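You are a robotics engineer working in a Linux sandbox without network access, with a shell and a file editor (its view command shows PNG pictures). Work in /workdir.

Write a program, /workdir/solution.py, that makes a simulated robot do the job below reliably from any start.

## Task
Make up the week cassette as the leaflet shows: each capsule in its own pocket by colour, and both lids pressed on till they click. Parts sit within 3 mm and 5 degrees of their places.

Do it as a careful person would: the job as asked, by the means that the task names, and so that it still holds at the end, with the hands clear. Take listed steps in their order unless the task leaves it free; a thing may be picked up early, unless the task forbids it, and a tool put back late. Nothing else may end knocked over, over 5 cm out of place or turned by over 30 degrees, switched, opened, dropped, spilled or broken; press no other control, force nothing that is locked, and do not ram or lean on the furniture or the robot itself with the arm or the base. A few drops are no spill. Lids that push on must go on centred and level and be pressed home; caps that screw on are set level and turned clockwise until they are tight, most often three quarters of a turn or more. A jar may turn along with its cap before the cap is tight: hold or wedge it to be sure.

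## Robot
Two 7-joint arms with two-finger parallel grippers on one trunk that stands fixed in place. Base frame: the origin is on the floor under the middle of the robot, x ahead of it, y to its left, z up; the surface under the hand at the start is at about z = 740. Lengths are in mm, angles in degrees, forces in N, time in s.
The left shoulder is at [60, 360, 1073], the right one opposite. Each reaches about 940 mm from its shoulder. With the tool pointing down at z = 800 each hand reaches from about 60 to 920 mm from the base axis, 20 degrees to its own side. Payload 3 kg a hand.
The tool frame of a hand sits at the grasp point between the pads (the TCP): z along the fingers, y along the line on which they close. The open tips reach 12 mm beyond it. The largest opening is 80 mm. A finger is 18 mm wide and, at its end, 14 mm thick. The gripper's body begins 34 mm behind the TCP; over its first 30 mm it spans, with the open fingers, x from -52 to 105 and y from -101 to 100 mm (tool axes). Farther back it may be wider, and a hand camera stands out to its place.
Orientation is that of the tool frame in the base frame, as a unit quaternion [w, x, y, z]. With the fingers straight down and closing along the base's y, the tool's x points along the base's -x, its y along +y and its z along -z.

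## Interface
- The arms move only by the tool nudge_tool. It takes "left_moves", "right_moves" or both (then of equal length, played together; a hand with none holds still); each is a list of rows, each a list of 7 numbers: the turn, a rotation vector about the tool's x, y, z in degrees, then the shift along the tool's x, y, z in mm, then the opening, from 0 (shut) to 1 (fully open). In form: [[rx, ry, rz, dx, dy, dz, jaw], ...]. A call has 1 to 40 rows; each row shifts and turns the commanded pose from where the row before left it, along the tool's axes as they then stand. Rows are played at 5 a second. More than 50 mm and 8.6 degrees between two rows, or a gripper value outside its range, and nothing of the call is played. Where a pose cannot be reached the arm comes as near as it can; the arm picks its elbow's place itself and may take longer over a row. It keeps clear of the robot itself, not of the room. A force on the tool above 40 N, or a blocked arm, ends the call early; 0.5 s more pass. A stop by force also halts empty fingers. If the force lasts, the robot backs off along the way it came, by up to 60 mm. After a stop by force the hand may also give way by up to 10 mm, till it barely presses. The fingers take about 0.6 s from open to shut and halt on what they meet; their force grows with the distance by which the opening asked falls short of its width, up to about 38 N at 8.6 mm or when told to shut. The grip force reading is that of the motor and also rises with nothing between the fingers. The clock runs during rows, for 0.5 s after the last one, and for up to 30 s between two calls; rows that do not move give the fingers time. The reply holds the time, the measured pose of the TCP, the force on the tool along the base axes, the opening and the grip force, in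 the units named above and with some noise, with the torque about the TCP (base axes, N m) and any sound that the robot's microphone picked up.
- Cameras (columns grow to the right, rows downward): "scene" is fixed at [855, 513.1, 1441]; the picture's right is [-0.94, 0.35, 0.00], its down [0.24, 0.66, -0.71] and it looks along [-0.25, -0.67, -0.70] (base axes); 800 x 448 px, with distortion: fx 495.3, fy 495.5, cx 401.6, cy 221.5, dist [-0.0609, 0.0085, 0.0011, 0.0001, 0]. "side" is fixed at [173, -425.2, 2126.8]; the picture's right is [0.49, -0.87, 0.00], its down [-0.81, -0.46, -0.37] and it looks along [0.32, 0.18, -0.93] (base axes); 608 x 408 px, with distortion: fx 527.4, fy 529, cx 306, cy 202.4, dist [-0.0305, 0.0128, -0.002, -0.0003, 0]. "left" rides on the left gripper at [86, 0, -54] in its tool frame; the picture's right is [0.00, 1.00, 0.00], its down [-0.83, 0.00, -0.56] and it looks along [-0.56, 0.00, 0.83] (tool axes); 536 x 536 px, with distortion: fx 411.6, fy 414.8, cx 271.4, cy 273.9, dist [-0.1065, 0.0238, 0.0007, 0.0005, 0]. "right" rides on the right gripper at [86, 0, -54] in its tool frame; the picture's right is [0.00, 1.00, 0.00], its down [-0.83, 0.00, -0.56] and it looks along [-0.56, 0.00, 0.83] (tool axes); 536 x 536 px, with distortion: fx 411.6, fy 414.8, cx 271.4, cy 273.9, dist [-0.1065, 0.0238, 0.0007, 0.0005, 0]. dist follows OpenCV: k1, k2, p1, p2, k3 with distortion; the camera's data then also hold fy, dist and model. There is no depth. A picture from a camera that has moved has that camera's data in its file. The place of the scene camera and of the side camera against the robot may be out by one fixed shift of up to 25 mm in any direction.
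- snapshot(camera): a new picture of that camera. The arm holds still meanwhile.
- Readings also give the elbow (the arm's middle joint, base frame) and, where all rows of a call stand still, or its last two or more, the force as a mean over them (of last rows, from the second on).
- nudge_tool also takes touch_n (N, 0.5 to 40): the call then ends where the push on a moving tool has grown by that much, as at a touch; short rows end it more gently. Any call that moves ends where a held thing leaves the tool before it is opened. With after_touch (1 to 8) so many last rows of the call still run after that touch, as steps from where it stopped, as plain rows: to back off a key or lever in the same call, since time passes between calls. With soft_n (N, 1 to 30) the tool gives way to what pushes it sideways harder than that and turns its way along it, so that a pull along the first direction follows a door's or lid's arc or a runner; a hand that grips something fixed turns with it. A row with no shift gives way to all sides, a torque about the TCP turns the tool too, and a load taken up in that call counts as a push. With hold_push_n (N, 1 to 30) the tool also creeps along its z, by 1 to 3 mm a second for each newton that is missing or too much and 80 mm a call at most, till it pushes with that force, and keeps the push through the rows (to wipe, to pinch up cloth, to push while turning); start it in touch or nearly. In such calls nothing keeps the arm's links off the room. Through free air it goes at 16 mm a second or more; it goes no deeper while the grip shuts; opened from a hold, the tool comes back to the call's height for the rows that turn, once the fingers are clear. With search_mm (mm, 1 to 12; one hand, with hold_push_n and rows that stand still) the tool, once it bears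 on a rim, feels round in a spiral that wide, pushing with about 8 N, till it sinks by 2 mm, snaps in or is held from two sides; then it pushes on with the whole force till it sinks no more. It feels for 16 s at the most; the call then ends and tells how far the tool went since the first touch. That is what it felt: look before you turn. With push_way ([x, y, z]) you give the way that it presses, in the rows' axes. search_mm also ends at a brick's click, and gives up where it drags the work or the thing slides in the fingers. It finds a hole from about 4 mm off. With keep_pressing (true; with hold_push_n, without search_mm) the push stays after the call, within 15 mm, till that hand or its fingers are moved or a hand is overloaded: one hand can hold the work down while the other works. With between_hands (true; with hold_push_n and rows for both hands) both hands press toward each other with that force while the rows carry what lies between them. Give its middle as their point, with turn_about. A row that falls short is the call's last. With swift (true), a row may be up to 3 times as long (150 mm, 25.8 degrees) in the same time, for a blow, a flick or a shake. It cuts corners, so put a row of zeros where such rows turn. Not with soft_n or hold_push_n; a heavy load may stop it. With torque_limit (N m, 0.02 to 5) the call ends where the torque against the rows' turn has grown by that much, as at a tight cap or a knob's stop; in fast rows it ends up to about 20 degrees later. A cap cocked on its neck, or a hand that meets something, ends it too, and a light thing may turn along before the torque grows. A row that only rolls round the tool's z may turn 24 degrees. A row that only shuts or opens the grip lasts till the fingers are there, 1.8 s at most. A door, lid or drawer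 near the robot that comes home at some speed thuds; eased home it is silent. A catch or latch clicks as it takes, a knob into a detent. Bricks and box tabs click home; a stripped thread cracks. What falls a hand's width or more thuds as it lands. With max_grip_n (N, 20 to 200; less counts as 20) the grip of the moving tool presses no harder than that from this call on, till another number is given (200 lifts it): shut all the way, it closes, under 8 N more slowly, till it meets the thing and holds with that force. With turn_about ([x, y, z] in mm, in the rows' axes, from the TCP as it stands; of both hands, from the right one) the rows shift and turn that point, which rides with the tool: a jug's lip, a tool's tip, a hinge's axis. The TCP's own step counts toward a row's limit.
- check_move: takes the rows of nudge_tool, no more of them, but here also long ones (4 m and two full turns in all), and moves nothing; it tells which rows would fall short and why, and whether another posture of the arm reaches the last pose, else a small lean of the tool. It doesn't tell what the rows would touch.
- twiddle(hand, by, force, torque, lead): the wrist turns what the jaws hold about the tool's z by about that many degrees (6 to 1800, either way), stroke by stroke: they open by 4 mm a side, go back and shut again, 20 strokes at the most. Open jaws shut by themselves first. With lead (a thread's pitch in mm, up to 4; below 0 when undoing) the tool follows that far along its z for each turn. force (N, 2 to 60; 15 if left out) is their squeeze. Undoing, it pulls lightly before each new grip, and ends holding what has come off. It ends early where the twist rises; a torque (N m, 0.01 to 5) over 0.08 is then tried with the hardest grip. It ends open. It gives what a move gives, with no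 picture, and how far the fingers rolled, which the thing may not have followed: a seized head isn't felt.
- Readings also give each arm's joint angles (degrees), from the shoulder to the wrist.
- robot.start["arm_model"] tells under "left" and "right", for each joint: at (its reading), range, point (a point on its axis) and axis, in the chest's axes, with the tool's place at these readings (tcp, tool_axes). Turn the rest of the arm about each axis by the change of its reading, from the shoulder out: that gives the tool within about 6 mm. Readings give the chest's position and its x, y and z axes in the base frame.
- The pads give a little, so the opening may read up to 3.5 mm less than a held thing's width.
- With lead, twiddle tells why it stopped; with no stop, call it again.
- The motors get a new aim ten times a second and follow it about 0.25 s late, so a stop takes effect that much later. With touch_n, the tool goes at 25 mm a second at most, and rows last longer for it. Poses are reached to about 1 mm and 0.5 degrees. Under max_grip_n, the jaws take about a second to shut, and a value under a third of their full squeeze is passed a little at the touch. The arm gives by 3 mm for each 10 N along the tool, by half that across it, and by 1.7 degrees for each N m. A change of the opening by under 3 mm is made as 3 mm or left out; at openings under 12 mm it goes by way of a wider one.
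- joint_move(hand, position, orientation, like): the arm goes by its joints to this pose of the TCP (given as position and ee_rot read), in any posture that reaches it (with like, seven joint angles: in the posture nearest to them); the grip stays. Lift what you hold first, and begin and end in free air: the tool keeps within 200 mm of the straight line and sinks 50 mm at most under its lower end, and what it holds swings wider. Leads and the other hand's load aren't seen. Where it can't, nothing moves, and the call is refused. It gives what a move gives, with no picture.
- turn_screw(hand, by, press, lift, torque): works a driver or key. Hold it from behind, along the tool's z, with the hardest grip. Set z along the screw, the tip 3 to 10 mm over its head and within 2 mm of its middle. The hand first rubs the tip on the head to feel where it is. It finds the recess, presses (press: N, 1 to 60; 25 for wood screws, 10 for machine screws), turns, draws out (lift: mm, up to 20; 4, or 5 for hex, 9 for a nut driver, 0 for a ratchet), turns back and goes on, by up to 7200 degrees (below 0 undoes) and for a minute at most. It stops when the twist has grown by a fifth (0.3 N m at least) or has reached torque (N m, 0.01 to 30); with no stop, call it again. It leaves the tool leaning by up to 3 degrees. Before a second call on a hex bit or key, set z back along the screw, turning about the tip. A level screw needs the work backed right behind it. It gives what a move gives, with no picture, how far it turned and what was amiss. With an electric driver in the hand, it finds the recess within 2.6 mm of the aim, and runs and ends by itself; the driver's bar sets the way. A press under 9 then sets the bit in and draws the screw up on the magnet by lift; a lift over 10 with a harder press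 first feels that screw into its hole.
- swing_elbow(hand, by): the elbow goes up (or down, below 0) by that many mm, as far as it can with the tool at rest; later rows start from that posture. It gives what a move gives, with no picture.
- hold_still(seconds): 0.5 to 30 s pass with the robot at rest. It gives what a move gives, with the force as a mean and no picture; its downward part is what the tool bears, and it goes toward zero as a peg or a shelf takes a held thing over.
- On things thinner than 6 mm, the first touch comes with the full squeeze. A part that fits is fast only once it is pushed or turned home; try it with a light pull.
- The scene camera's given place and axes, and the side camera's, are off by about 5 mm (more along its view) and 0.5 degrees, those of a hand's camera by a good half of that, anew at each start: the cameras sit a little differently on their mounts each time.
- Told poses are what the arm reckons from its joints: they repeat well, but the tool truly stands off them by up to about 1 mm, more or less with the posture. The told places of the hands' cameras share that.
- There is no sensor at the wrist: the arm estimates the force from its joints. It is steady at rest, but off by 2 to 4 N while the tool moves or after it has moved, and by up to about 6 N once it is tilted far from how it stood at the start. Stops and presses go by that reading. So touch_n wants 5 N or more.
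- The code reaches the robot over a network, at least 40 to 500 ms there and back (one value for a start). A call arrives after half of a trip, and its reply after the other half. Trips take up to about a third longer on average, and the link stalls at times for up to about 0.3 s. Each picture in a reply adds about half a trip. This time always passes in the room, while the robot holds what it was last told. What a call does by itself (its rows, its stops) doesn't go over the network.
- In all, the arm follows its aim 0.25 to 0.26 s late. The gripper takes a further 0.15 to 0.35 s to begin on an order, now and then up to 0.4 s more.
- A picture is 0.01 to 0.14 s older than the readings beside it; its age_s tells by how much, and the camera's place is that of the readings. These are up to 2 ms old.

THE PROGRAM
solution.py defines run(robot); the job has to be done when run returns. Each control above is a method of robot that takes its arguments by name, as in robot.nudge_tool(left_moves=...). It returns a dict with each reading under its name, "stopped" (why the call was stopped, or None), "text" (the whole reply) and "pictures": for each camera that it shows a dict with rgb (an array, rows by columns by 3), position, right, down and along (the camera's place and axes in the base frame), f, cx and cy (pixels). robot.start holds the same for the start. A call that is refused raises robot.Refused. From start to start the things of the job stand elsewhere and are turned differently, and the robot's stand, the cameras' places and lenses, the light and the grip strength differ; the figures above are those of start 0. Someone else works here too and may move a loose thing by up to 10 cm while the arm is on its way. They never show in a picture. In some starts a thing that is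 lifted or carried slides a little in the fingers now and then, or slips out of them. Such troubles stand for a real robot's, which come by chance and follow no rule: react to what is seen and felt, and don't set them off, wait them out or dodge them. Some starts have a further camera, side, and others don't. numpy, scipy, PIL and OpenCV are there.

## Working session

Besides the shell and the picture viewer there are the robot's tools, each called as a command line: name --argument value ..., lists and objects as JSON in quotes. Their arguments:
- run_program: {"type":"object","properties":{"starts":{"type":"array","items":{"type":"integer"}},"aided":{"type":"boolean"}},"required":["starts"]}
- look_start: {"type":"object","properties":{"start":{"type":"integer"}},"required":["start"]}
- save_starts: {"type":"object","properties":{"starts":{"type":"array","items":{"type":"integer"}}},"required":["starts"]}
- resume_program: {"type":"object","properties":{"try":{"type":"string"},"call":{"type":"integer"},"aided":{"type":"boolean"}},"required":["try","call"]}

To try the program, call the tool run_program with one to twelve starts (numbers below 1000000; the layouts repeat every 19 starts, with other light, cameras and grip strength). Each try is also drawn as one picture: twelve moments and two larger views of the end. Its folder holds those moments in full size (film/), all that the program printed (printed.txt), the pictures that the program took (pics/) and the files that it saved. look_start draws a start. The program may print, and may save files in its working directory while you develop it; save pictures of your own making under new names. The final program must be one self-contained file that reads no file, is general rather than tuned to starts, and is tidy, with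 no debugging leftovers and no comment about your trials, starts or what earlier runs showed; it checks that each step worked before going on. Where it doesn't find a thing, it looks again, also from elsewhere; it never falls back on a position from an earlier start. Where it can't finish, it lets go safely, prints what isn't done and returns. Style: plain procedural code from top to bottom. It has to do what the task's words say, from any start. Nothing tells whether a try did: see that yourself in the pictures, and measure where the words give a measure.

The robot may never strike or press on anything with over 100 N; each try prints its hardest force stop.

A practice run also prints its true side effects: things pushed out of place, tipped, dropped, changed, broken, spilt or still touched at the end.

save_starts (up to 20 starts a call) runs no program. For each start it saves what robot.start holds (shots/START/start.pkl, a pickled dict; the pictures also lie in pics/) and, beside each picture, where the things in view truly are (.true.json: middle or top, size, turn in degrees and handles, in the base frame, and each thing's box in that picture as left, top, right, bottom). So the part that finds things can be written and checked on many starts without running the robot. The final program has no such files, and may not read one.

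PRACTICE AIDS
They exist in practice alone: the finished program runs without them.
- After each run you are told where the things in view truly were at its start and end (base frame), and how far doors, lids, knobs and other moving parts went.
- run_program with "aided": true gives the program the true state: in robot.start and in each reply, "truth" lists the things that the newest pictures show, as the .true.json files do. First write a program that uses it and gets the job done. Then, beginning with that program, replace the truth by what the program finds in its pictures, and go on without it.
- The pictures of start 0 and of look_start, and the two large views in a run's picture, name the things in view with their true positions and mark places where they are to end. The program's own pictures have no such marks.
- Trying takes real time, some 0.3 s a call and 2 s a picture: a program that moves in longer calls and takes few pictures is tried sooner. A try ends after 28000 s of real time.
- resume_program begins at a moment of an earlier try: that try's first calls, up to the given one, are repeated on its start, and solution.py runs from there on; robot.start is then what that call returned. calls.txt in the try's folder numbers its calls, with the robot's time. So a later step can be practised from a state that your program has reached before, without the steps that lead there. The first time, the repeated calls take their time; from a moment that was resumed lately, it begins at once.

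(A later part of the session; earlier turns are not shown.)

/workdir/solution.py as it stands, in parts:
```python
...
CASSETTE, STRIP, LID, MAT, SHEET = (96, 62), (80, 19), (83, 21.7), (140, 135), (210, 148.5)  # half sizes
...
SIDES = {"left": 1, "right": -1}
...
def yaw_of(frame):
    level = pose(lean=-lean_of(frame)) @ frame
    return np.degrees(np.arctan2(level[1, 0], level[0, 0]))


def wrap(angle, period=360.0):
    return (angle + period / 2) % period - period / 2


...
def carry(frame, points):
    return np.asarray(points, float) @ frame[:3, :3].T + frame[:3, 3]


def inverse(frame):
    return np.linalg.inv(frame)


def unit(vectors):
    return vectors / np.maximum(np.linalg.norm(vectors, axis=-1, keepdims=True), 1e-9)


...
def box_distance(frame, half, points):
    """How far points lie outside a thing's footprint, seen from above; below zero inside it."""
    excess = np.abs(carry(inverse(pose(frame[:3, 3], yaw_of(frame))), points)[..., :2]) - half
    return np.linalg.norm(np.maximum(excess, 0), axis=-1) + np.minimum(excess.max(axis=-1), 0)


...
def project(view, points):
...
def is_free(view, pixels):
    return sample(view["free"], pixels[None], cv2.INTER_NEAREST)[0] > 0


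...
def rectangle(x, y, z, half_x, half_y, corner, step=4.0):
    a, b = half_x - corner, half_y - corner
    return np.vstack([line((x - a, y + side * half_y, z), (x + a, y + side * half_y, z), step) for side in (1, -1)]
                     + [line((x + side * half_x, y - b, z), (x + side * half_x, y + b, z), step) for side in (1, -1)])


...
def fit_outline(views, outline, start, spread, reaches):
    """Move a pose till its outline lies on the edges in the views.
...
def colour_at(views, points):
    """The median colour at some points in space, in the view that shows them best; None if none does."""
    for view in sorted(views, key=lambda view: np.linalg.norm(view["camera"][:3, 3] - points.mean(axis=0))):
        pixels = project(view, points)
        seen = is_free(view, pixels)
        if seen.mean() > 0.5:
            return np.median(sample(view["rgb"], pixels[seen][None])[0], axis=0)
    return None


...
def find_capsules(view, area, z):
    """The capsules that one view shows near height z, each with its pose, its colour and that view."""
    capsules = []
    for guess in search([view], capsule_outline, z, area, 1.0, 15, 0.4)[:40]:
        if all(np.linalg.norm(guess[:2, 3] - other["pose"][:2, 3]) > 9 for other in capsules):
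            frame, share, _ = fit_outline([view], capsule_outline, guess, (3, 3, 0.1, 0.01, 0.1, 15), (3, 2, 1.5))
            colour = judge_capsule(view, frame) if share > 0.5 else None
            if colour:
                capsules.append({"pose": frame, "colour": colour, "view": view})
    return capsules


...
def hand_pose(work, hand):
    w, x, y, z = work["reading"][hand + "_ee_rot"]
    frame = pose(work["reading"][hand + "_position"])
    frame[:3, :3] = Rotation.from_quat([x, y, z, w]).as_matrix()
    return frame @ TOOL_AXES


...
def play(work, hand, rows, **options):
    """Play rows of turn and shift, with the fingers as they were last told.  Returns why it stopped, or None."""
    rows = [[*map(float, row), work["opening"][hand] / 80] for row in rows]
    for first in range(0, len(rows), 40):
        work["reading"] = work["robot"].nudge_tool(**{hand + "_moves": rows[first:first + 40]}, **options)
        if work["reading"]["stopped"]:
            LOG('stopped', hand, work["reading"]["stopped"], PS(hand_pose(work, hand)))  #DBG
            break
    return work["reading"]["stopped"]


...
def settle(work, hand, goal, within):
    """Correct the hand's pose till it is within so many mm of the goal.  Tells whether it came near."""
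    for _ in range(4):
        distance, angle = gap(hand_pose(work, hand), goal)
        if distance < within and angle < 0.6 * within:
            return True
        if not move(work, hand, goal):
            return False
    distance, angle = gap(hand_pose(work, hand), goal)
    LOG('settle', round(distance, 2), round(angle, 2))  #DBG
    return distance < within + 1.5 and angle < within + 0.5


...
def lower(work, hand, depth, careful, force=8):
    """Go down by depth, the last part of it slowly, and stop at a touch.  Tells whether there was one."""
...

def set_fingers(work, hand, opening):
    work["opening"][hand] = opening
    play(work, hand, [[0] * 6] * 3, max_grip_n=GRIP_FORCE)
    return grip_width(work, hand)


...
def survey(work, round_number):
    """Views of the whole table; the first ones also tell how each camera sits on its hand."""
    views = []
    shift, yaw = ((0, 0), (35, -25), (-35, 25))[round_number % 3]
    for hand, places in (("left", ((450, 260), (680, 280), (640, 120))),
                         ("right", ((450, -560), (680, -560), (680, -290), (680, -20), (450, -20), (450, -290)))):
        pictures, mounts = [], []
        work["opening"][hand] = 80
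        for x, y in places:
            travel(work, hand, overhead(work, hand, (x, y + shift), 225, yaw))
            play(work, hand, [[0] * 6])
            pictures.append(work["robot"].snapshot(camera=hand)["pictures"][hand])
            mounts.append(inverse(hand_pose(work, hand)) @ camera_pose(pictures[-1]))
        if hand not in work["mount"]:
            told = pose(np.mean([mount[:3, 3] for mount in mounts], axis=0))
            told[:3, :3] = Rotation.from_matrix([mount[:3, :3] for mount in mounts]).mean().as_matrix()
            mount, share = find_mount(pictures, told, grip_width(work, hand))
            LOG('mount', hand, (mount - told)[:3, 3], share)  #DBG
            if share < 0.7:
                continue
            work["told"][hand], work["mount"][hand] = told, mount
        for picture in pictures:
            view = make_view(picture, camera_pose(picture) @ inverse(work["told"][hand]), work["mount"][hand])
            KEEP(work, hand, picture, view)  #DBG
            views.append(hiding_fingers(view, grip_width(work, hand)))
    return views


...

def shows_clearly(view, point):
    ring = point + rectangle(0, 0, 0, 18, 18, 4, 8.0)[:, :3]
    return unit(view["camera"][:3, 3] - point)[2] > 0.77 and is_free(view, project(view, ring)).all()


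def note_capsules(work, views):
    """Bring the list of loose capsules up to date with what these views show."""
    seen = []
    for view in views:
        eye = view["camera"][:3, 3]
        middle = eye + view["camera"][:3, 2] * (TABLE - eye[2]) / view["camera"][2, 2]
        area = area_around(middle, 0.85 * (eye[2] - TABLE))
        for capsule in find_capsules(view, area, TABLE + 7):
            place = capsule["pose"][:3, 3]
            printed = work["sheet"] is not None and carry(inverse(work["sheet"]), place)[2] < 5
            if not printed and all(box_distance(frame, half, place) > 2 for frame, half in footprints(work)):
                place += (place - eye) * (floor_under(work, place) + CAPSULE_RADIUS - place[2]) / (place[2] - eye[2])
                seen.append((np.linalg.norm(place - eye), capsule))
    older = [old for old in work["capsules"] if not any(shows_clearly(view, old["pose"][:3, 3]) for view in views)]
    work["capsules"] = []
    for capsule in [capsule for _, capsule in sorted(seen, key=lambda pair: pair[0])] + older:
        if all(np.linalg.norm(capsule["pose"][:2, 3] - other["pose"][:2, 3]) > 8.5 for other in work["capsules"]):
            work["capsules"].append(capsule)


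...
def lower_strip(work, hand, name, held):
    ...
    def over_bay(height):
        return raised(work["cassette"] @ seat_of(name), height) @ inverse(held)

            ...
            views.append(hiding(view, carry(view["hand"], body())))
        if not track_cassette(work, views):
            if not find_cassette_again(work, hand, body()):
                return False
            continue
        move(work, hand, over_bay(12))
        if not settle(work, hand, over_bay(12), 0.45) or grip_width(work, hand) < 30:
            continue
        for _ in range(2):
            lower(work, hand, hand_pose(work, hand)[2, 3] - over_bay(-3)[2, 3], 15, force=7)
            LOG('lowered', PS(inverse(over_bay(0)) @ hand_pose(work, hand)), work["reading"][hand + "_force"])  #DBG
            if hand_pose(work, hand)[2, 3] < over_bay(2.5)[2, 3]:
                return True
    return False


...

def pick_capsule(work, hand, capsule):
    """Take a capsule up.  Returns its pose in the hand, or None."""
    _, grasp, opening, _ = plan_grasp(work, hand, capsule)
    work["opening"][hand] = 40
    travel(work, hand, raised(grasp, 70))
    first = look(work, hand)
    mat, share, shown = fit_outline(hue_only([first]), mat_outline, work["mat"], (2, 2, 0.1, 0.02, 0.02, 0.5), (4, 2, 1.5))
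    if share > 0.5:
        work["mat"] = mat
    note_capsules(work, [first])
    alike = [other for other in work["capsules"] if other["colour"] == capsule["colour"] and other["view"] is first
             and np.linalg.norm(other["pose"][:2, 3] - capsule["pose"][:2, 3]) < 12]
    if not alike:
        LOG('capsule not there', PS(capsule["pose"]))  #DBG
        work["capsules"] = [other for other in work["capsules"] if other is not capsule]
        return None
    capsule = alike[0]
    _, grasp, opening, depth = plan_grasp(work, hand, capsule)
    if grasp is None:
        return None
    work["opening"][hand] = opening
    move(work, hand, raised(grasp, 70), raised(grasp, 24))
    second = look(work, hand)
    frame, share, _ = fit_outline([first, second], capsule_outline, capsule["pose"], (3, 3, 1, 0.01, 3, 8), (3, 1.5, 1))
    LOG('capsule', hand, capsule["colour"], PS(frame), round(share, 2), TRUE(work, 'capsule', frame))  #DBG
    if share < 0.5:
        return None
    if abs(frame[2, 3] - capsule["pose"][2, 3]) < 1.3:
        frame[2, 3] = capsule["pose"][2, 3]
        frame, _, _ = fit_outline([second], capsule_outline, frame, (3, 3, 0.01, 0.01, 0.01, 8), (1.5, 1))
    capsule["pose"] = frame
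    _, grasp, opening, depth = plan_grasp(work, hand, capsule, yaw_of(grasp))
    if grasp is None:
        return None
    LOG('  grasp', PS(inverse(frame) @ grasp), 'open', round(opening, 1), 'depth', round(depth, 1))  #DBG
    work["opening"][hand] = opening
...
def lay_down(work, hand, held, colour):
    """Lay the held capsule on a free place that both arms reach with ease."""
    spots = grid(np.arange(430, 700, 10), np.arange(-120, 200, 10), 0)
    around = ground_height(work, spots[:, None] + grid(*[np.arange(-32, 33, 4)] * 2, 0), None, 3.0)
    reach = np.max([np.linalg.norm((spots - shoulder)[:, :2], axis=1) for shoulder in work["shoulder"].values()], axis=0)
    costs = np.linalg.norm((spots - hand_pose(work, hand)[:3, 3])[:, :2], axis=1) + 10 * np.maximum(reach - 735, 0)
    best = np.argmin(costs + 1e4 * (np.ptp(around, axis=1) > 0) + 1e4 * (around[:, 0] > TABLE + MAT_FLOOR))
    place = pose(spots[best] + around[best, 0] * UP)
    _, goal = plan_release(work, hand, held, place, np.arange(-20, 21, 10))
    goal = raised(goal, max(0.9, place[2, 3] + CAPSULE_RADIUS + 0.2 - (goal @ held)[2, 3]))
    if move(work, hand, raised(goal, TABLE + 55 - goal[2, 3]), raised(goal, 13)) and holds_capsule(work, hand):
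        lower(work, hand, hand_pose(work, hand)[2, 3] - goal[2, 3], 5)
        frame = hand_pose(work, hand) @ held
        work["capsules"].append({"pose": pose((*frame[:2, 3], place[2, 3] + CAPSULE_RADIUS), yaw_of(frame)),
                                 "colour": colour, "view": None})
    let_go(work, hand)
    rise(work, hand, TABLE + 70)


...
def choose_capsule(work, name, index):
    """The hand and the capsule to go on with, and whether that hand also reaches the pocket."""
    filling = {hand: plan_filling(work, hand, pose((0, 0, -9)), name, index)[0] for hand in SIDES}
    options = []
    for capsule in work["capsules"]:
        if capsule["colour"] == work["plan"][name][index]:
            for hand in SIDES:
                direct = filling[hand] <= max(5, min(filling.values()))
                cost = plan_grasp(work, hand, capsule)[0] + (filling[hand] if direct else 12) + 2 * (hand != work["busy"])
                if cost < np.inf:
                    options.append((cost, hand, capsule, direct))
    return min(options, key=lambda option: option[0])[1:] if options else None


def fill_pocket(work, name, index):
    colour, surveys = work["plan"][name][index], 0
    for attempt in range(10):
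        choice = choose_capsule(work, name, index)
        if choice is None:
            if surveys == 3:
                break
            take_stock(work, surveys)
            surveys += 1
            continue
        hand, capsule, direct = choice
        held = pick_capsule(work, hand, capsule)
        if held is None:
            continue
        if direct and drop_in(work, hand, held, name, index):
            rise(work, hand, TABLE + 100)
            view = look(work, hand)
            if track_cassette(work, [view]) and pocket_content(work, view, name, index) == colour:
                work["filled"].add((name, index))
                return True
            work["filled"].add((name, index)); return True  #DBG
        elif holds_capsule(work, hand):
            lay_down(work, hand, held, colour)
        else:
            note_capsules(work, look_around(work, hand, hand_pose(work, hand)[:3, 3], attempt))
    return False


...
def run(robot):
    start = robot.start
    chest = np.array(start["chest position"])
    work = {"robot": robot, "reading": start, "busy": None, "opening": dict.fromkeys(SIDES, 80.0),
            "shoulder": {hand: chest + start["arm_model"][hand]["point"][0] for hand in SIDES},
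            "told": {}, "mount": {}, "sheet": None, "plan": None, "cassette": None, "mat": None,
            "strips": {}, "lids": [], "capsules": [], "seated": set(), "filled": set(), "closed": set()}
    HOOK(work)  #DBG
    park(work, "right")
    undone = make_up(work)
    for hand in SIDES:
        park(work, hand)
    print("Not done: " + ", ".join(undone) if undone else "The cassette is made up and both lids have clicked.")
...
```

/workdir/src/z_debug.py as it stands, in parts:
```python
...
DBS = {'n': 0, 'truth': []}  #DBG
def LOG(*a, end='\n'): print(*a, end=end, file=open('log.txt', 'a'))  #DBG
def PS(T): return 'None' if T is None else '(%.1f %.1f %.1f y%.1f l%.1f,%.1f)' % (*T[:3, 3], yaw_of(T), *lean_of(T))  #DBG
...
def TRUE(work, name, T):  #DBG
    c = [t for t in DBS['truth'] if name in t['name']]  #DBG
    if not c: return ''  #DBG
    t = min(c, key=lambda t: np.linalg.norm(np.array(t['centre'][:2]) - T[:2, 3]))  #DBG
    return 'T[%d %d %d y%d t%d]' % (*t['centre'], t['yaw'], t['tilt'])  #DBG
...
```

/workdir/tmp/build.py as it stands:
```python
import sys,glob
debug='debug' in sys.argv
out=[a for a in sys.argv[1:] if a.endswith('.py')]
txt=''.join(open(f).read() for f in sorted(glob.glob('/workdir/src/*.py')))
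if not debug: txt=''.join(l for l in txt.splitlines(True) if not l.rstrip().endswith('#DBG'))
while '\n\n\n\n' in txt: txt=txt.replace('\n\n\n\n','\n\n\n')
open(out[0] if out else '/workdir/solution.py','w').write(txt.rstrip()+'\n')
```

View /workdir/tmp/o.png

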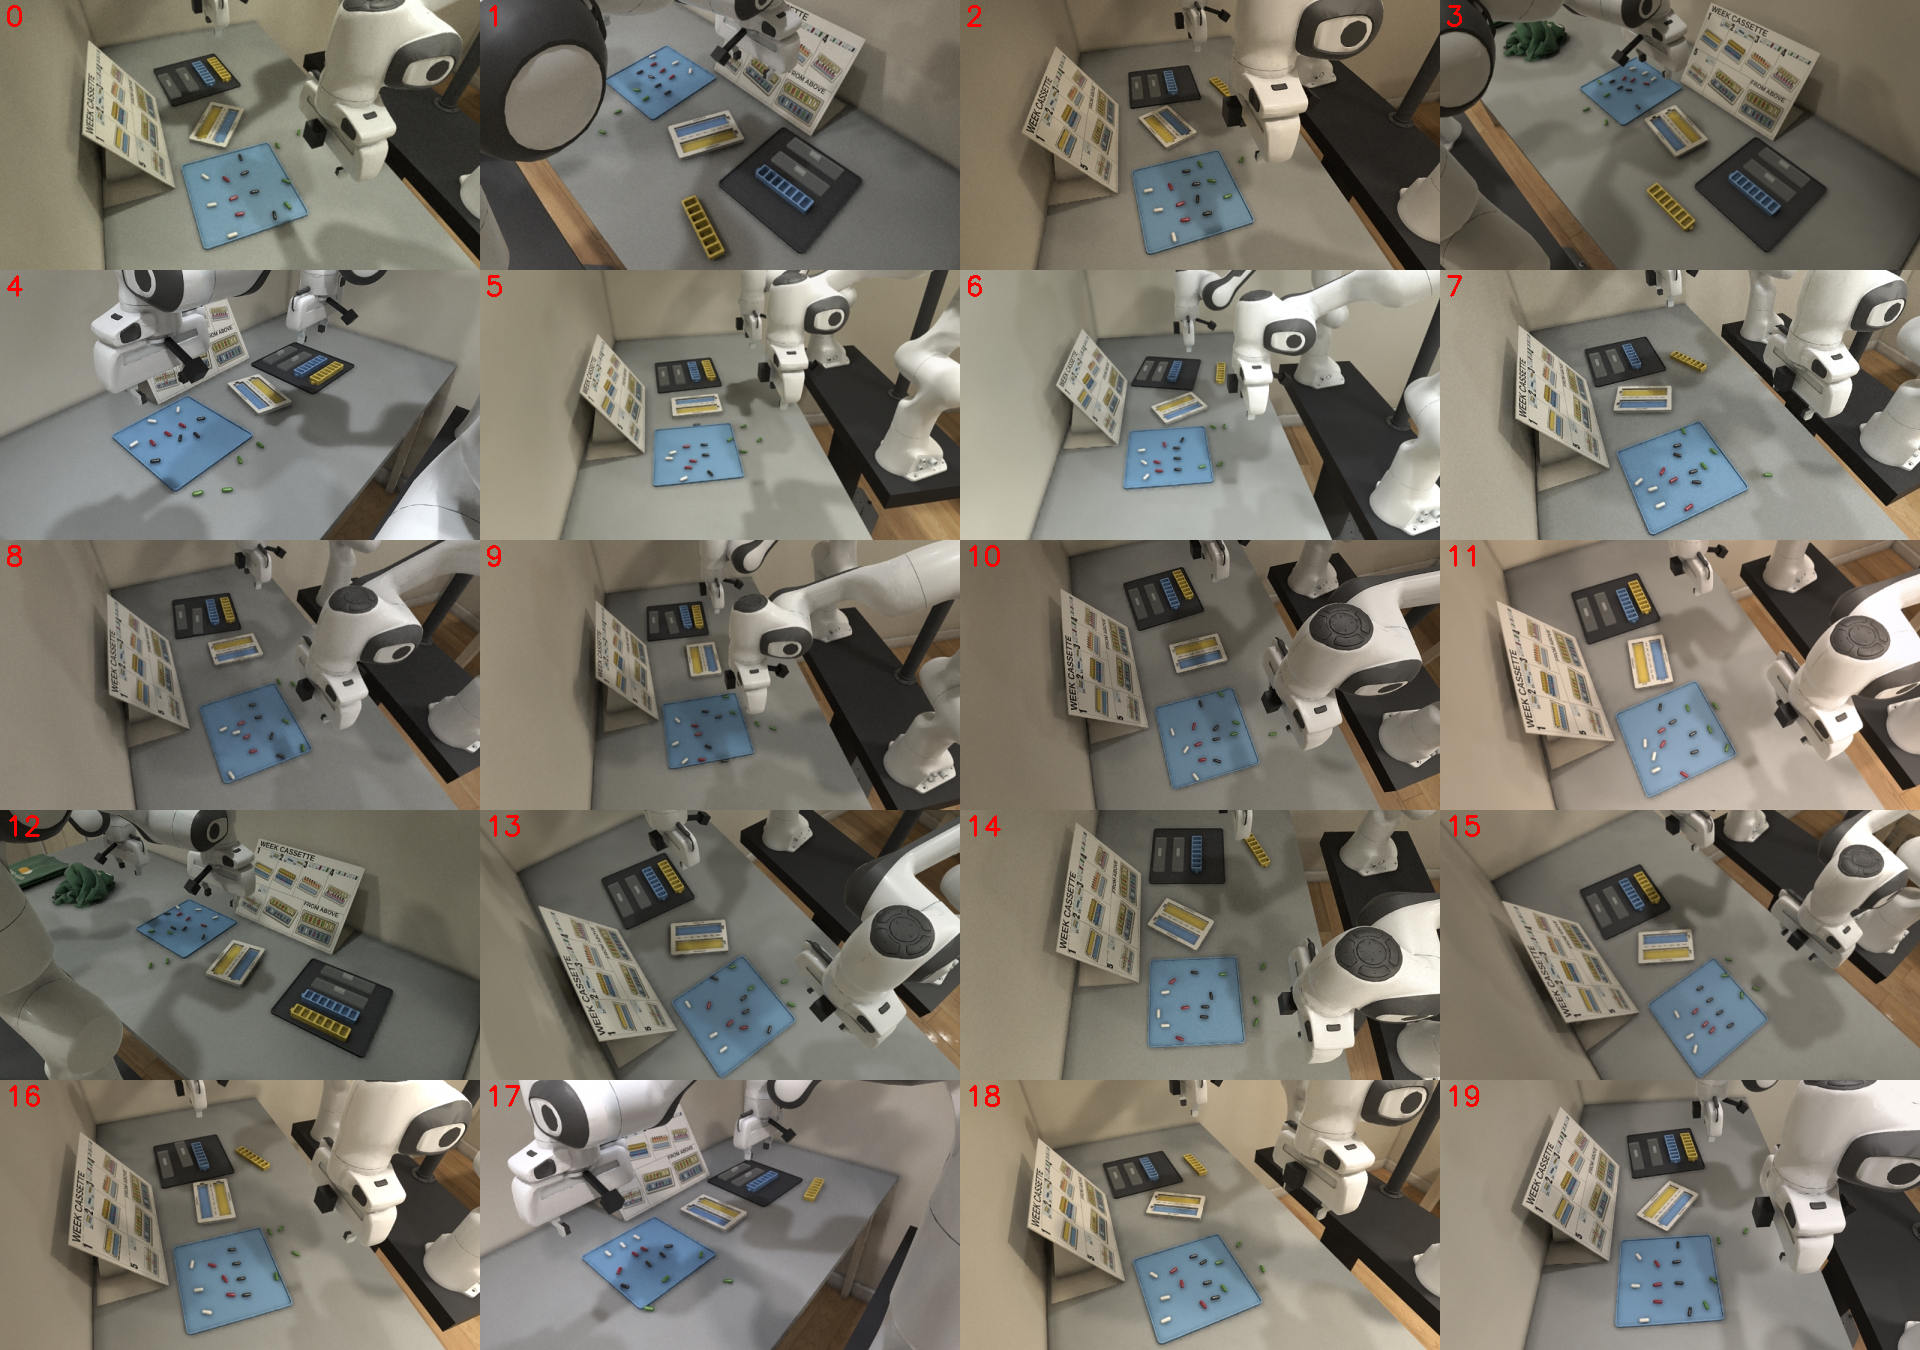

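```bash
cd /workdir && cat > tmp/ed.py <<'EOF'
def sub(f,a,b,cnt=1):
    f='/workdir/src/'+f+'.py'; s=open(f).read(); assert s.count(a)>=1,(f,a); open(f,'w').write(s.replace(a,b,cnt))
def cut(f,start,end,new):
    f='/workdir/src/'+f+'.py'; s=open(f).read(); i=s.index(start); j=s.index(end,i) if end else len(s); open(f,'w').write(s[:i]+new+s[j:])
EOF
python3 - <<'EOF'
exec(open('/workdir/tmp/ed.py').read())
sub('e_search','{"pose": frame, "colour": colour, "view": view}','{"pose": frame, "colour": colour}')
sub('e_search','each with its pose, its colour and that view','each with its pose and its colour')
sub('i_caps','''yaw_of(frame)),
                                 "colour": colour, "view": None})''','''yaw_of(frame)),
                                 "colour": colour})''')
cut('g_survey','def shows_clearly','def note_capsules','''def is_gone(view, capsule):
    """Whether a view shows a capsule's place clearly, and no capsule there."""
    point = capsule["pose"][:3, 3]
    ring = point + rectangle(0, 0, 0, 18, 18, 4, 8.0)[:, :3]
    if unit(view["camera"][:3, 3] - point)[2] < 0.77 or not is_free(view, project(view, ring)).all():
        return False
    return fit_outline([view], capsule_outline, capsule["pose"], (3, 3, 0.1, 0.01, 0.1, 8), (3, 2, 1.5))[1] < 0.8


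''')
sub('g_survey','shows_clearly(view, old["pose"][:3, 3])','is_gone(view, old)')
sub('f_arms','def set_fingers','''def feel_down(work, hand, seat, near, force):
    """Lower a held part to where the hand is at the seat pose; where it catches, shift it a little and go on."""
    for x, y in ((0, 0), (1.8, 0), (-3.6, 0), (1.8, 1.3), (0, -2.6)):
        if x or y:
            play(work, hand, [[0, 0, 0, x, y, 0]])
        lower(work, hand, hand_pose(work, hand)[2, 3] - seat[2, 3] + 3, 15, force)
        LOG('lowered', PS(inverse(seat) @ hand_pose(work, hand)), work["reading"][hand + "_force"], work["reading"].get("heard"))  #DBG
        if hand_pose(work, hand)[2, 3] < seat[2, 3] + near:
            return True
    return False


def set_fingers''')
cut('h_parts','''        for _ in range(2):
            lower(''','''    return False


def seat_strip''','''        if feel_down(work, hand, over_bay(0), 2.5, 7):
            return True
''')
sub('f_arms','''work["reading"]["stopped"], PS(hand_pose(work, hand)))  #DBG''','''work["reading"]["stopped"].replace("the force on the tool changed by as much as was asked; the commanded pose now lies on the row's line, as far along as the tool got", "touch")[8:], PS(hand_pose(work, hand)))  #DBG''')
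sub('i_caps','''if other["colour"] == capsule["colour"] and other["view"] is first
             and''','''if other["colour"] == capsule["colour"]
             and''')
sub('i_caps','''        work["capsules"] = [other for other in work["capsules"] if other is not capsule]
        return None
    capsule = alike[0]''','''        return None
    capsule = alike[0]''')
sub('i_caps','''    if share < 0.5:
        return None
    if abs(frame''','''    if share < 0.7:
        forget(work, capsule)
        return None
    if abs(frame''')
sub('i_caps','''    work["capsules"] = [other for other in work["capsules"] if other is not capsule]
    yaw =''','''    forget(work, capsule)
    yaw =''')
sub('i_caps','def pick_capsule','''def forget(work, capsule):
    work["capsules"] = [other for other in work["capsules"] if other is not capsule]


def pick_capsule''')
sub('i_caps','''    if grasp is None:
        return None
    LOG('  grasp\'''','''    if depth < 1.8: LOG('  SHALLOW', depth)  #DBG
    if grasp is None or depth < 1.8:
        return None
    LOG('  grasp\'''')
sub('i_caps','''2 * (hand != work["busy"])
''','''2 * (hand != work["busy"])
                cost += max(0, box_distance(work["mat"], MAT, place) - 150) / 5
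                cost += sum(6 for other, miss in work["misses"] if other == hand and np.linalg.norm(miss - place) < 10)
''')
sub('i_caps','''            for hand in SIDES:
                direct''','''            place = capsule["pose"][:3, 3]
            for hand in SIDES:
                direct''')
sub('i_caps','''        if held is None:
            continue''','''        if held is None:
            work["misses"].append((hand, capsule["pose"][:3, 3]))
            continue''')
sub('j_run','"capsules": [], ','"capsules": [], "misses": [],\n            ')
sub('i_caps',"round(share, 2), TRUE(work, 'capsule', frame))  #DBG\n    tint","round(share, 2), REL(work, pocket))  #DBG\n    tint")
open('/workdir/src/z_debug.py','a').write('''def REL(work, pocket):  #DBG
    c = [t for t in DBS['truth'] if 'capsule' in t['name'] and np.linalg.norm(np.array(t['centre'][:2]) - pocket[:2, 3]) < 11]; k = [t for t in DBS['truth'] if 'cassette' in t['name']]  #DBG
    if not c or not k: return 'R[]'  #DBG
    p = carry(inverse(pocket), c[0]['centre']); return 'R[%.1f %.1f z%d yaw %d]' % (p[0], p[1], c[0]['centre'][2], wrap(c[0]['yaw'] - k[0]['yaw'] - 90, 180))  #DBG
''')
EOF
python3 tmp/build.py debug && python3 -c "import ast;ast.parse(open('/workdir/solution.py').read())"
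```

```text
(no output)
```

run_program --starts '[0,1,5,9,14,18]' --aided true

```text
start 0: the program ran to its end; ended at 737 s after 390 calls; force stops 0; side effects: none; picture: runs/008_start0/film.png
truly, at the start (base frame, mm): week cassette middle [663.0, -188.0, 747.0], turned -128.0 degrees; morning strip middle [565.0, -492.0, 753.0], turned -83.0 degrees; moringa capsule middle [553.0, 101.0, 749.0], turned 134.0 degrees; beetroot capsule middle [709.0, 102.0, 749.0], turned 7.0 degrees; moringa capsule middle [426.0, -62.0, 745.0], turned 52.0 degrees; beetroot capsule middle [709.0, 36.0, 749.0], turned 118.0 degrees; moringa capsule middle [516.0, -32.0, 745.0], turned -88.0 degrees; calcium capsule middle [769.0, 102.0, 749.0], turned -7.0 degrees; calcium capsule middle [762.0, 9.0, 749.0], turned 123.0 degrees; evening strip middle [633.0, -484.0, 753.0], turned -83.0 degrees; black seed capsule middle [628.0, 186.0, 749.0], turned 77.0 degrees; calcium capsule middle [746.0, 199.0, 749.0], turned 0.0 degrees; black seed capsule middle [649.0, 103.0, 749.0], turned -7.0 degrees; beetroot capsule middle [710.0, 152.0, 749.0], turned -7.0 degrees; black seed capsule middle [652.0, 35.0, 749.0], turned 5.0 degrees; moringa capsule middle [584.0, 172.0, 749.0], turned 109.0 degrees
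truly, at the end (base frame, mm): week cassette middle [663.0, -188.0, 747.0], turned -128.0 degrees; morning strip middle [690.0, -204.0, 755.0], turned -128.0 degrees; moringa capsule middle [554.0, 101.0, 749.0], turned 133.0 degrees; beetroot capsule middle [687.0, -207.0, 758.0], turned 143.0 degrees; moringa capsule middle [701.0, -189.0, 758.0], turned 139.0 degrees; beetroot capsule middle [715.0, -171.0, 758.0], turned 142.0 degrees; moringa capsule middle [673.0, -224.0, 758.0], turned -41.0 degrees; calcium capsule middle [646.0, -258.0, 758.0], turned -39.0 degrees; calcium capsule middle [659.0, -242.0, 758.0], turned 142.0 degrees; evening strip middle [643.0, -167.0, 755.0], turned -128.0 degrees; black seed capsule middle [654.0, -153.0, 758.0], turned 142.0 degrees; calcium capsule middle [667.0, -136.0, 758.0], turned -39.0 degrees; black seed capsule middle [626.0, -185.0, 758.0], turned -37.0 degrees; beetroot capsule middle [641.0, -170.0, 758.0], turned -37.0 degrees; black seed capsule middle [599.0, -222.0, 758.0], turned 142.0 degrees; moringa capsule middle [728.0, -154.0, 758.0], turned 142.0 degrees
Not done: evening pocket 6, the lids

start 1: the program ran to its end; ended at 668 s after 429 calls; force stops 0; side effects: none; picture: runs/008_start1/film.png
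truly, at the start (base frame, mm): week cassette middle [618.0, -96.0, 747.0], turned 158.0 degrees; morning strip middle [423.0, -302.0, 749.0], turned -106.0 degrees; moringa capsule middle [578.0, 199.0, 749.0], turned 128.0 degrees; beetroot capsule middle [700.0, 223.0, 749.0], turned 10.0 degrees; moringa capsule middle [576.0, 146.0, 749.0], turned 6.0 degrees; beetroot capsule middle [702.0, 173.0, 749.0], turned 10.0 degrees; moringa capsule middle [480.0, 161.0, 745.0], turned 169.0 degrees; calcium capsule middle [760.0, 225.0, 749.0], turned -4.0 degrees; calcium capsule middle [768.0, 154.0, 749.0], turned 46.0 degrees; evening strip middle [640.0, -367.0, 753.0], turned -88.0 degrees; black seed capsule middle [638.0, 270.0, 749.0], turned -4.0 degrees; calcium capsule middle [722.0, 313.0, 749.0], turned 172.0 degrees; black seed capsule middle [652.0, 221.0, 749.0], turned 113.0 degrees; beetroot capsule middle [697.0, 272.0, 749.0], turned -4.0 degrees; black seed capsule middle [642.0, 170.0, 749.0], turned -4.0 degrees; moringa capsule middle [402.0, 120.0, 745.0], turned -68.0 degrees
truly, at the end (base frame, mm): week cassette middle [620.0, -92.0, 747.0], turned 158.0 degrees; morning strip middle [612.0, -121.0, 755.0], turned 157.0 degrees; moringa capsule middle [629.0, -128.0, 758.0], turned 68.0 degrees; beetroot capsule middle [608.0, -118.0, 758.0], turned -113.0 degrees; moringa capsule middle [592.0, -49.0, 758.0], turned -115.0 degrees; beetroot capsule middle [631.0, -64.0, 758.0], turned -112.0 degrees; moringa capsule middle [588.0, -109.0, 758.0], turned 68.0 degrees; calcium capsule middle [567.0, -104.0, 758.0], turned -110.0 degrees; calcium capsule middle [548.0, -93.0, 758.0], turned 70.0 degrees; evening strip middle [636.0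, -67.0, 755.0], turned 158.0 degrees; black seed capsule middle [652.0, -75.0, 758.0], turned -114.0 degrees; calcium capsule middle [672.0, -83.0, 758.0], turned -112.0 degrees; black seed capsule middle [693.0, -91.0, 758.0], turned 72.0 degrees; beetroot capsule middle [649.0, -135.0, 758.0], turned -112.0 degrees; black seed capsule middle [612.0, -56.0, 758.0], turned -111.0 degrees; moringa capsule middle [670.0, -145.0, 758.0], turned -112.0 degrees
The cassette is made up and both lids have clicked.

start 5: the program ran to its end; ended at 742 s after 428 calls; force stops 0; side effects: none; picture: runs/008_start5/film.png
truly, at the start (base frame, mm): week cassette middle [693.0, -38.0, 747.0], turned 2.0 degrees; morning strip middle [615.0, -303.0, 753.0], turned -86.0 degrees; moringa capsule middle [557.0, 247.0, 745.0], turned -18.0 degrees; beetroot capsule middle [728.0, 273.0, 749.0], turned 166.0 degrees; moringa capsule middle [593.0, 186.0, 749.0], turned 27.0 degrees; beetroot capsule middle [745.0, 200.0, 749.0], turned 7.0 degrees; moringa capsule middle [531.0, 115.0, 745.0], turned 26.0 degrees; calcium capsule middle [805.0, 250.0, 749.0], turned -7.0 degrees; calcium capsule middle [792.0, 224.0, 749.0], turned 16.0 degrees; evening strip middle [683.0, -298.0, 753.0], turned -86.0 degrees; black seed capsule middle [679.0, 333.0, 749.0], turned 123.0 degrees; calcium capsule middle [762.0, 345.0, 749.0], turned -156.0 degrees; black seed capsule middle [685.0, 250.0, 749.0], turned -7.0 degrees; beetroot capsule middle [745.0, 300.0, 749.0], turned -7.0 degrees; black seed capsule middle [685.0, 200.0, 749.0], turned -7.0 degrees; moringa capsule middle [490.0, 198.0, 745.0], turned -138.0 degrees
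truly, at the end (base frame, mm): week cassette middle [693.0, -39.0, 747.0], turned 2.0 degrees; morning strip middle [688.0, -9.0, 755.0], turned 2.0 degrees; moringa capsule middle [670.0, -10.0, 758.0], turned -88.0 degrees; beetroot capsule middle [647.0, -12.0, 758.0], turned 92.0 degrees; beetroot capsule middle [694.0, -67.0, 758.0], turned -90.0 degrees; moringa capsule middle [715.0, -9.0, 758.0], turned 92.0 degrees; calcium capsule middle [757.0, -6.0, 758.0], turned -87.0 degrees; calcium capsule middle [736.0, -6.0, 758.0], turned -94.0 degrees; evening strip middle [690.0, -69.0, 755.0], turned 2.0 degrees; black seed capsule middle [627.0, -70.0, 758.0], turned 92.0 degrees; calcium capsule middle [649.0, -69.0, 758.0], turned 93.0 degrees; black seed capsule middle [671.0, -70.0, 758.0], turned -88.0 degrees; beetroot capsule middle [693.0, -8.0, 758.0], turned -90.0 degrees; black seed capsule middle [716.0, -68.0, 758.0], turned -83.0 degrees; moringa capsule middle [625.0, -12.0, 758.0], turned -88.0 degrees; black seed capsule middle [760.0, -67.0, 758.0], turned 92.0 degrees
The cassette is made up and both lids have clicked.

start 9: the program ran to its end; ended at 948 s after 528 calls; force stops 1, the hardest at 40 N; side effects: none; picture: runs/008_start9/film.png
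truly, at the start (base frame, mm): week cassette middle [616.0, -265.0, 747.0], turned -92.0 degrees; morning strip middle [594.0, -558.0, 753.0], turned -92.0 degrees; moringa capsule middle [484.0, 97.0, 745.0], turned -78.0 degrees; beetroot capsule middle [695.0, 100.0, 749.0], turned 7.0 degrees; moringa capsule middle [558.0, 34.0, 749.0], turned 146.0 degrees; beetroot capsule middle [701.0, 63.0, 749.0], turned 164.0 degrees; moringa capsule middle [567.0, -44.0, 749.0], turned 172.0 degrees; calcium capsule middle [776.0, 122.0, 749.0], turned -160.0 degrees; calcium capsule middle [757.0, 28.0, 749.0], turned 121.0 degrees; evening strip middle [650.0, -569.0, 753.0], turned -89.0 degrees; black seed capsule middle [627.0, 217.0, 745.0], turned -2.0 degrees; calcium capsule middle [753.0, 193.0, 749.0], turned 37.0 degrees; black seed capsule middle [670.0, 156.0, 749.0], turned 143.0 degrees; beetroot capsule middle [699.0, 199.0, 749.0], turned 166.0 degrees; black seed capsule middle [612.0, 41.0, 749.0], turned -168.0 degrees; moringa capsule middle [437.0, 127.0, 745.0], turned 151.0 degrees
truly, at the end (base frame, mm): week cassette middle [615.0, -265.0, 747.0], turned -92.0 degrees; morning strip middle [646.0, -262.0, 755.0], turned -91.0 degrees; moringa capsule middle [648.0, -200.0, 758.0], turned 178.0 degrees; beetroot capsule middle [645.0, -266.0, 758.0], turned -2.0 degrees; moringa capsule middle [644.0, -288.0, 758.0], turned -1.0 degrees; beetroot capsule middle [647.0, -222.0, 758.0], turned -2.0 degrees; moringa capsule middle [582.0, -309.0, 758.0], turned 178.0 degrees; calcium capsule middle [644.0, -332.0, 758.0], turned -1.0 degrees; calcium capsule middle [646.0, -310.0, 758.0], turned 177.0 degrees; evening strip middle [585.0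, -260.0, 755.0], turned -92.0 degrees; black seed capsule middle [581.0, -329.0, 758.0], turned 178.0 degrees; calcium capsule middle [585.0, -219.0, 758.0], turned 178.0 degrees; black seed capsule middle [583.0, -287.0, 758.0], turned 178.0 degrees; beetroot capsule middle [585.0, -264.0, 758.0], turned 176.0 degrees; black seed capsule middle [587.0, -197.0, 758.0], turned 178.0 degrees; moringa capsule middle [645.0, -244.0, 758.0], turned -2.0 degrees
The cassette is made up and both lids have clicked.

start 14: the program ran to its end; ended at 708 s after 469 calls; force stops 0; side effects: none; picture: runs/008_start14/film.png
truly, at the start (base frame, mm): week cassette middle [753.0, -87.0, 747.0], turned 148.0 degrees; morning strip middle [457.0, -398.0, 749.0], turned -69.0 degrees; moringa capsule middle [531.0, 186.0, 745.0], turned -78.0 degrees; beetroot capsule middle [745.0, 200.0, 749.0], turned 7.0 degrees; moringa capsule middle [494.0, 78.0, 745.0], turned -130.0 degrees; beetroot capsule middle [783.0, 116.0, 749.0], turned -143.0 degrees; moringa capsule middle [625.0, 100.0, 749.0], turned 0.0 degrees; calcium capsule middle [825.0, 214.0, 749.0], turned 91.0 degrees; calcium capsule middle [805.0, 150.0, 749.0], turned 7.0 degrees; evening strip middle [689.0, -384.0, 753.0], turned -93.0 degrees; black seed capsule middle [690.0, 230.0, 749.0], turned -6.0 degrees; calcium capsule middle [805.0, 250.0, 749.0], turned 0.0 degrees; black seed capsule middle [685.0, 200.0, 749.0], turned -7.0 degrees; beetroot capsule middle [763.0, 289.0, 749.0], turned -23.0 degrees; black seed capsule middle [665.0, 167.0, 749.0], turned 98.0 degrees; moringa capsule middle [536.0, 252.0, 745.0], turned -117.0 degrees
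truly, at the end (base frame, mm): week cassette middle [756.0, -86.0, 747.0], turned 148.0 degrees; morning strip middle [744.0, -114.0, 755.0], turned 148.0 degrees; moringa capsule middle [796.0, -147.0, 758.0], turned -121.0 degrees; beetroot capsule middle [778.0, -135.0, 758.0], turned -123.0 degrees; moringa capsule middle [759.0, -124.0, 758.0], turned -123.0 degrees; beetroot capsule middle [741.0, -112.0, 758.0], turned 58.0 degrees; moringa capsule middle [722.0, -100.0, 758.0], turned 58.0 degrees; calcium capsule middle [810.0, -84.0, 758.0], turned 58.0 degrees; calcium capsule middle [686.0, -75.0, 758.0], turned -125.0 degrees; evening strip middle [776.0, -63.0, 755.0], turned 148.0 degrees; black seed capsule middle [716.0, -26.0, 758.0], turned -119.0 degrees; calcium capsule middle [703.0, -86.0, 758.0], turned -122.0 degrees; black seed capsule middle [754.0, -51.0, 758.0], turned -122.0 degrees; beetroot capsule middle [773.0, -60.0, 758.0], turned 58.0 degrees; black seed capsule middle [828.0, -96.0, 758.0], turned 52.0 degrees; moringa capsule middle [736.0, -37.0, 758.0], turned -122.0 degrees
The cassette is made up and both lids have clicked.

start 18: the program ran to its end; ended at 776 s after 470 calls; force stops 0; side effects: none; picture: runs/008_start18/film.png
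truly, at the start (base frame, mm): week cassette middle [652.0, -243.0, 747.0], turned 148.0 degrees; morning strip middle [488.0, -477.0, 749.0], turned 94.0 degrees; moringa capsule middle [520.0, 116.0, 745.0], turned 81.0 degrees; beetroot capsule middle [750.0, 76.0, 749.0], turned 78.0 degrees; moringa capsule middle [625.0, 50.0, 749.0], turned 0.0 degrees; beetroot capsule middle [756.0, 26.0, 749.0], turned -158.0 degrees; moringa capsule middle [537.0, 7.0, 745.0], turned -146.0 degrees; calcium capsule middle [805.0, 100.0, 749.0], turned -7.0 degrees; calcium capsule middle [812.0, 19.0, 749.0], turned -55.0 degrees; evening strip middle [681.0, -508.0, 753.0], turned -89.0 degrees; black seed capsule middle [685.0, 150.0, 749.0], turned -7.0 degrees; calcium capsule middle [822.0, 159.0, 749.0], turned -176.0 degrees; black seed capsule middle [685.0, 100.0, 749.0], turned -7.0 degrees; beetroot capsule middle [722.0, 156.0, 749.0], turned -76.0 degrees; black seed capsule middle [667.0, 31.0, 749.0], turned -165.0 degrees; moringa capsule middle [652.0, 133.0, 749.0], turned 99.0 degrees
truly, at the end (base frame, mm): week cassette middle [651.0, -243.0, 747.0], turned 149.0 degrees; morning strip middle [639.0, -271.0, 755.0], turned 149.0 degrees; moringa capsule middle [691.0, -304.0, 758.0], turned 59.0 degrees; beetroot capsule middle [667.0, -218.0, 758.0], turned 59.0 degrees; moringa capsule middle [616.0, -257.0, 758.0], turned 58.0 degrees; beetroot capsule middle [674.0, -292.0, 758.0], turned -120.0 degrees; moringa capsule middle [654.0, -280.0, 758.0], turned -122.0 degrees; calcium capsule middle [579.0, -235.0, 758.0], turned -120.0 degrees; calcium capsule middle [704.0, -240.0, 758.0], turned 57.0 degrees; evening strip middle [670.0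, -220.0, 755.0], turned 149.0 degrees; black seed capsule middle [610.0, -185.0, 758.0], turned -118.0 degrees; calcium capsule middle [598.0, -248.0, 758.0], turned 59.0 degrees; black seed capsule middle [648.0, -207.0, 758.0], turned 57.0 degrees; beetroot capsule middle [635.0, -269.0, 758.0], turned -123.0 degrees; black seed capsule middle [723.0, -253.0, 758.0], turned -122.0 degrees; moringa capsule middle [628.0, -196.0, 758.0], turned 56.0 degrees
The cassette is made up and both lids have clicked.
```

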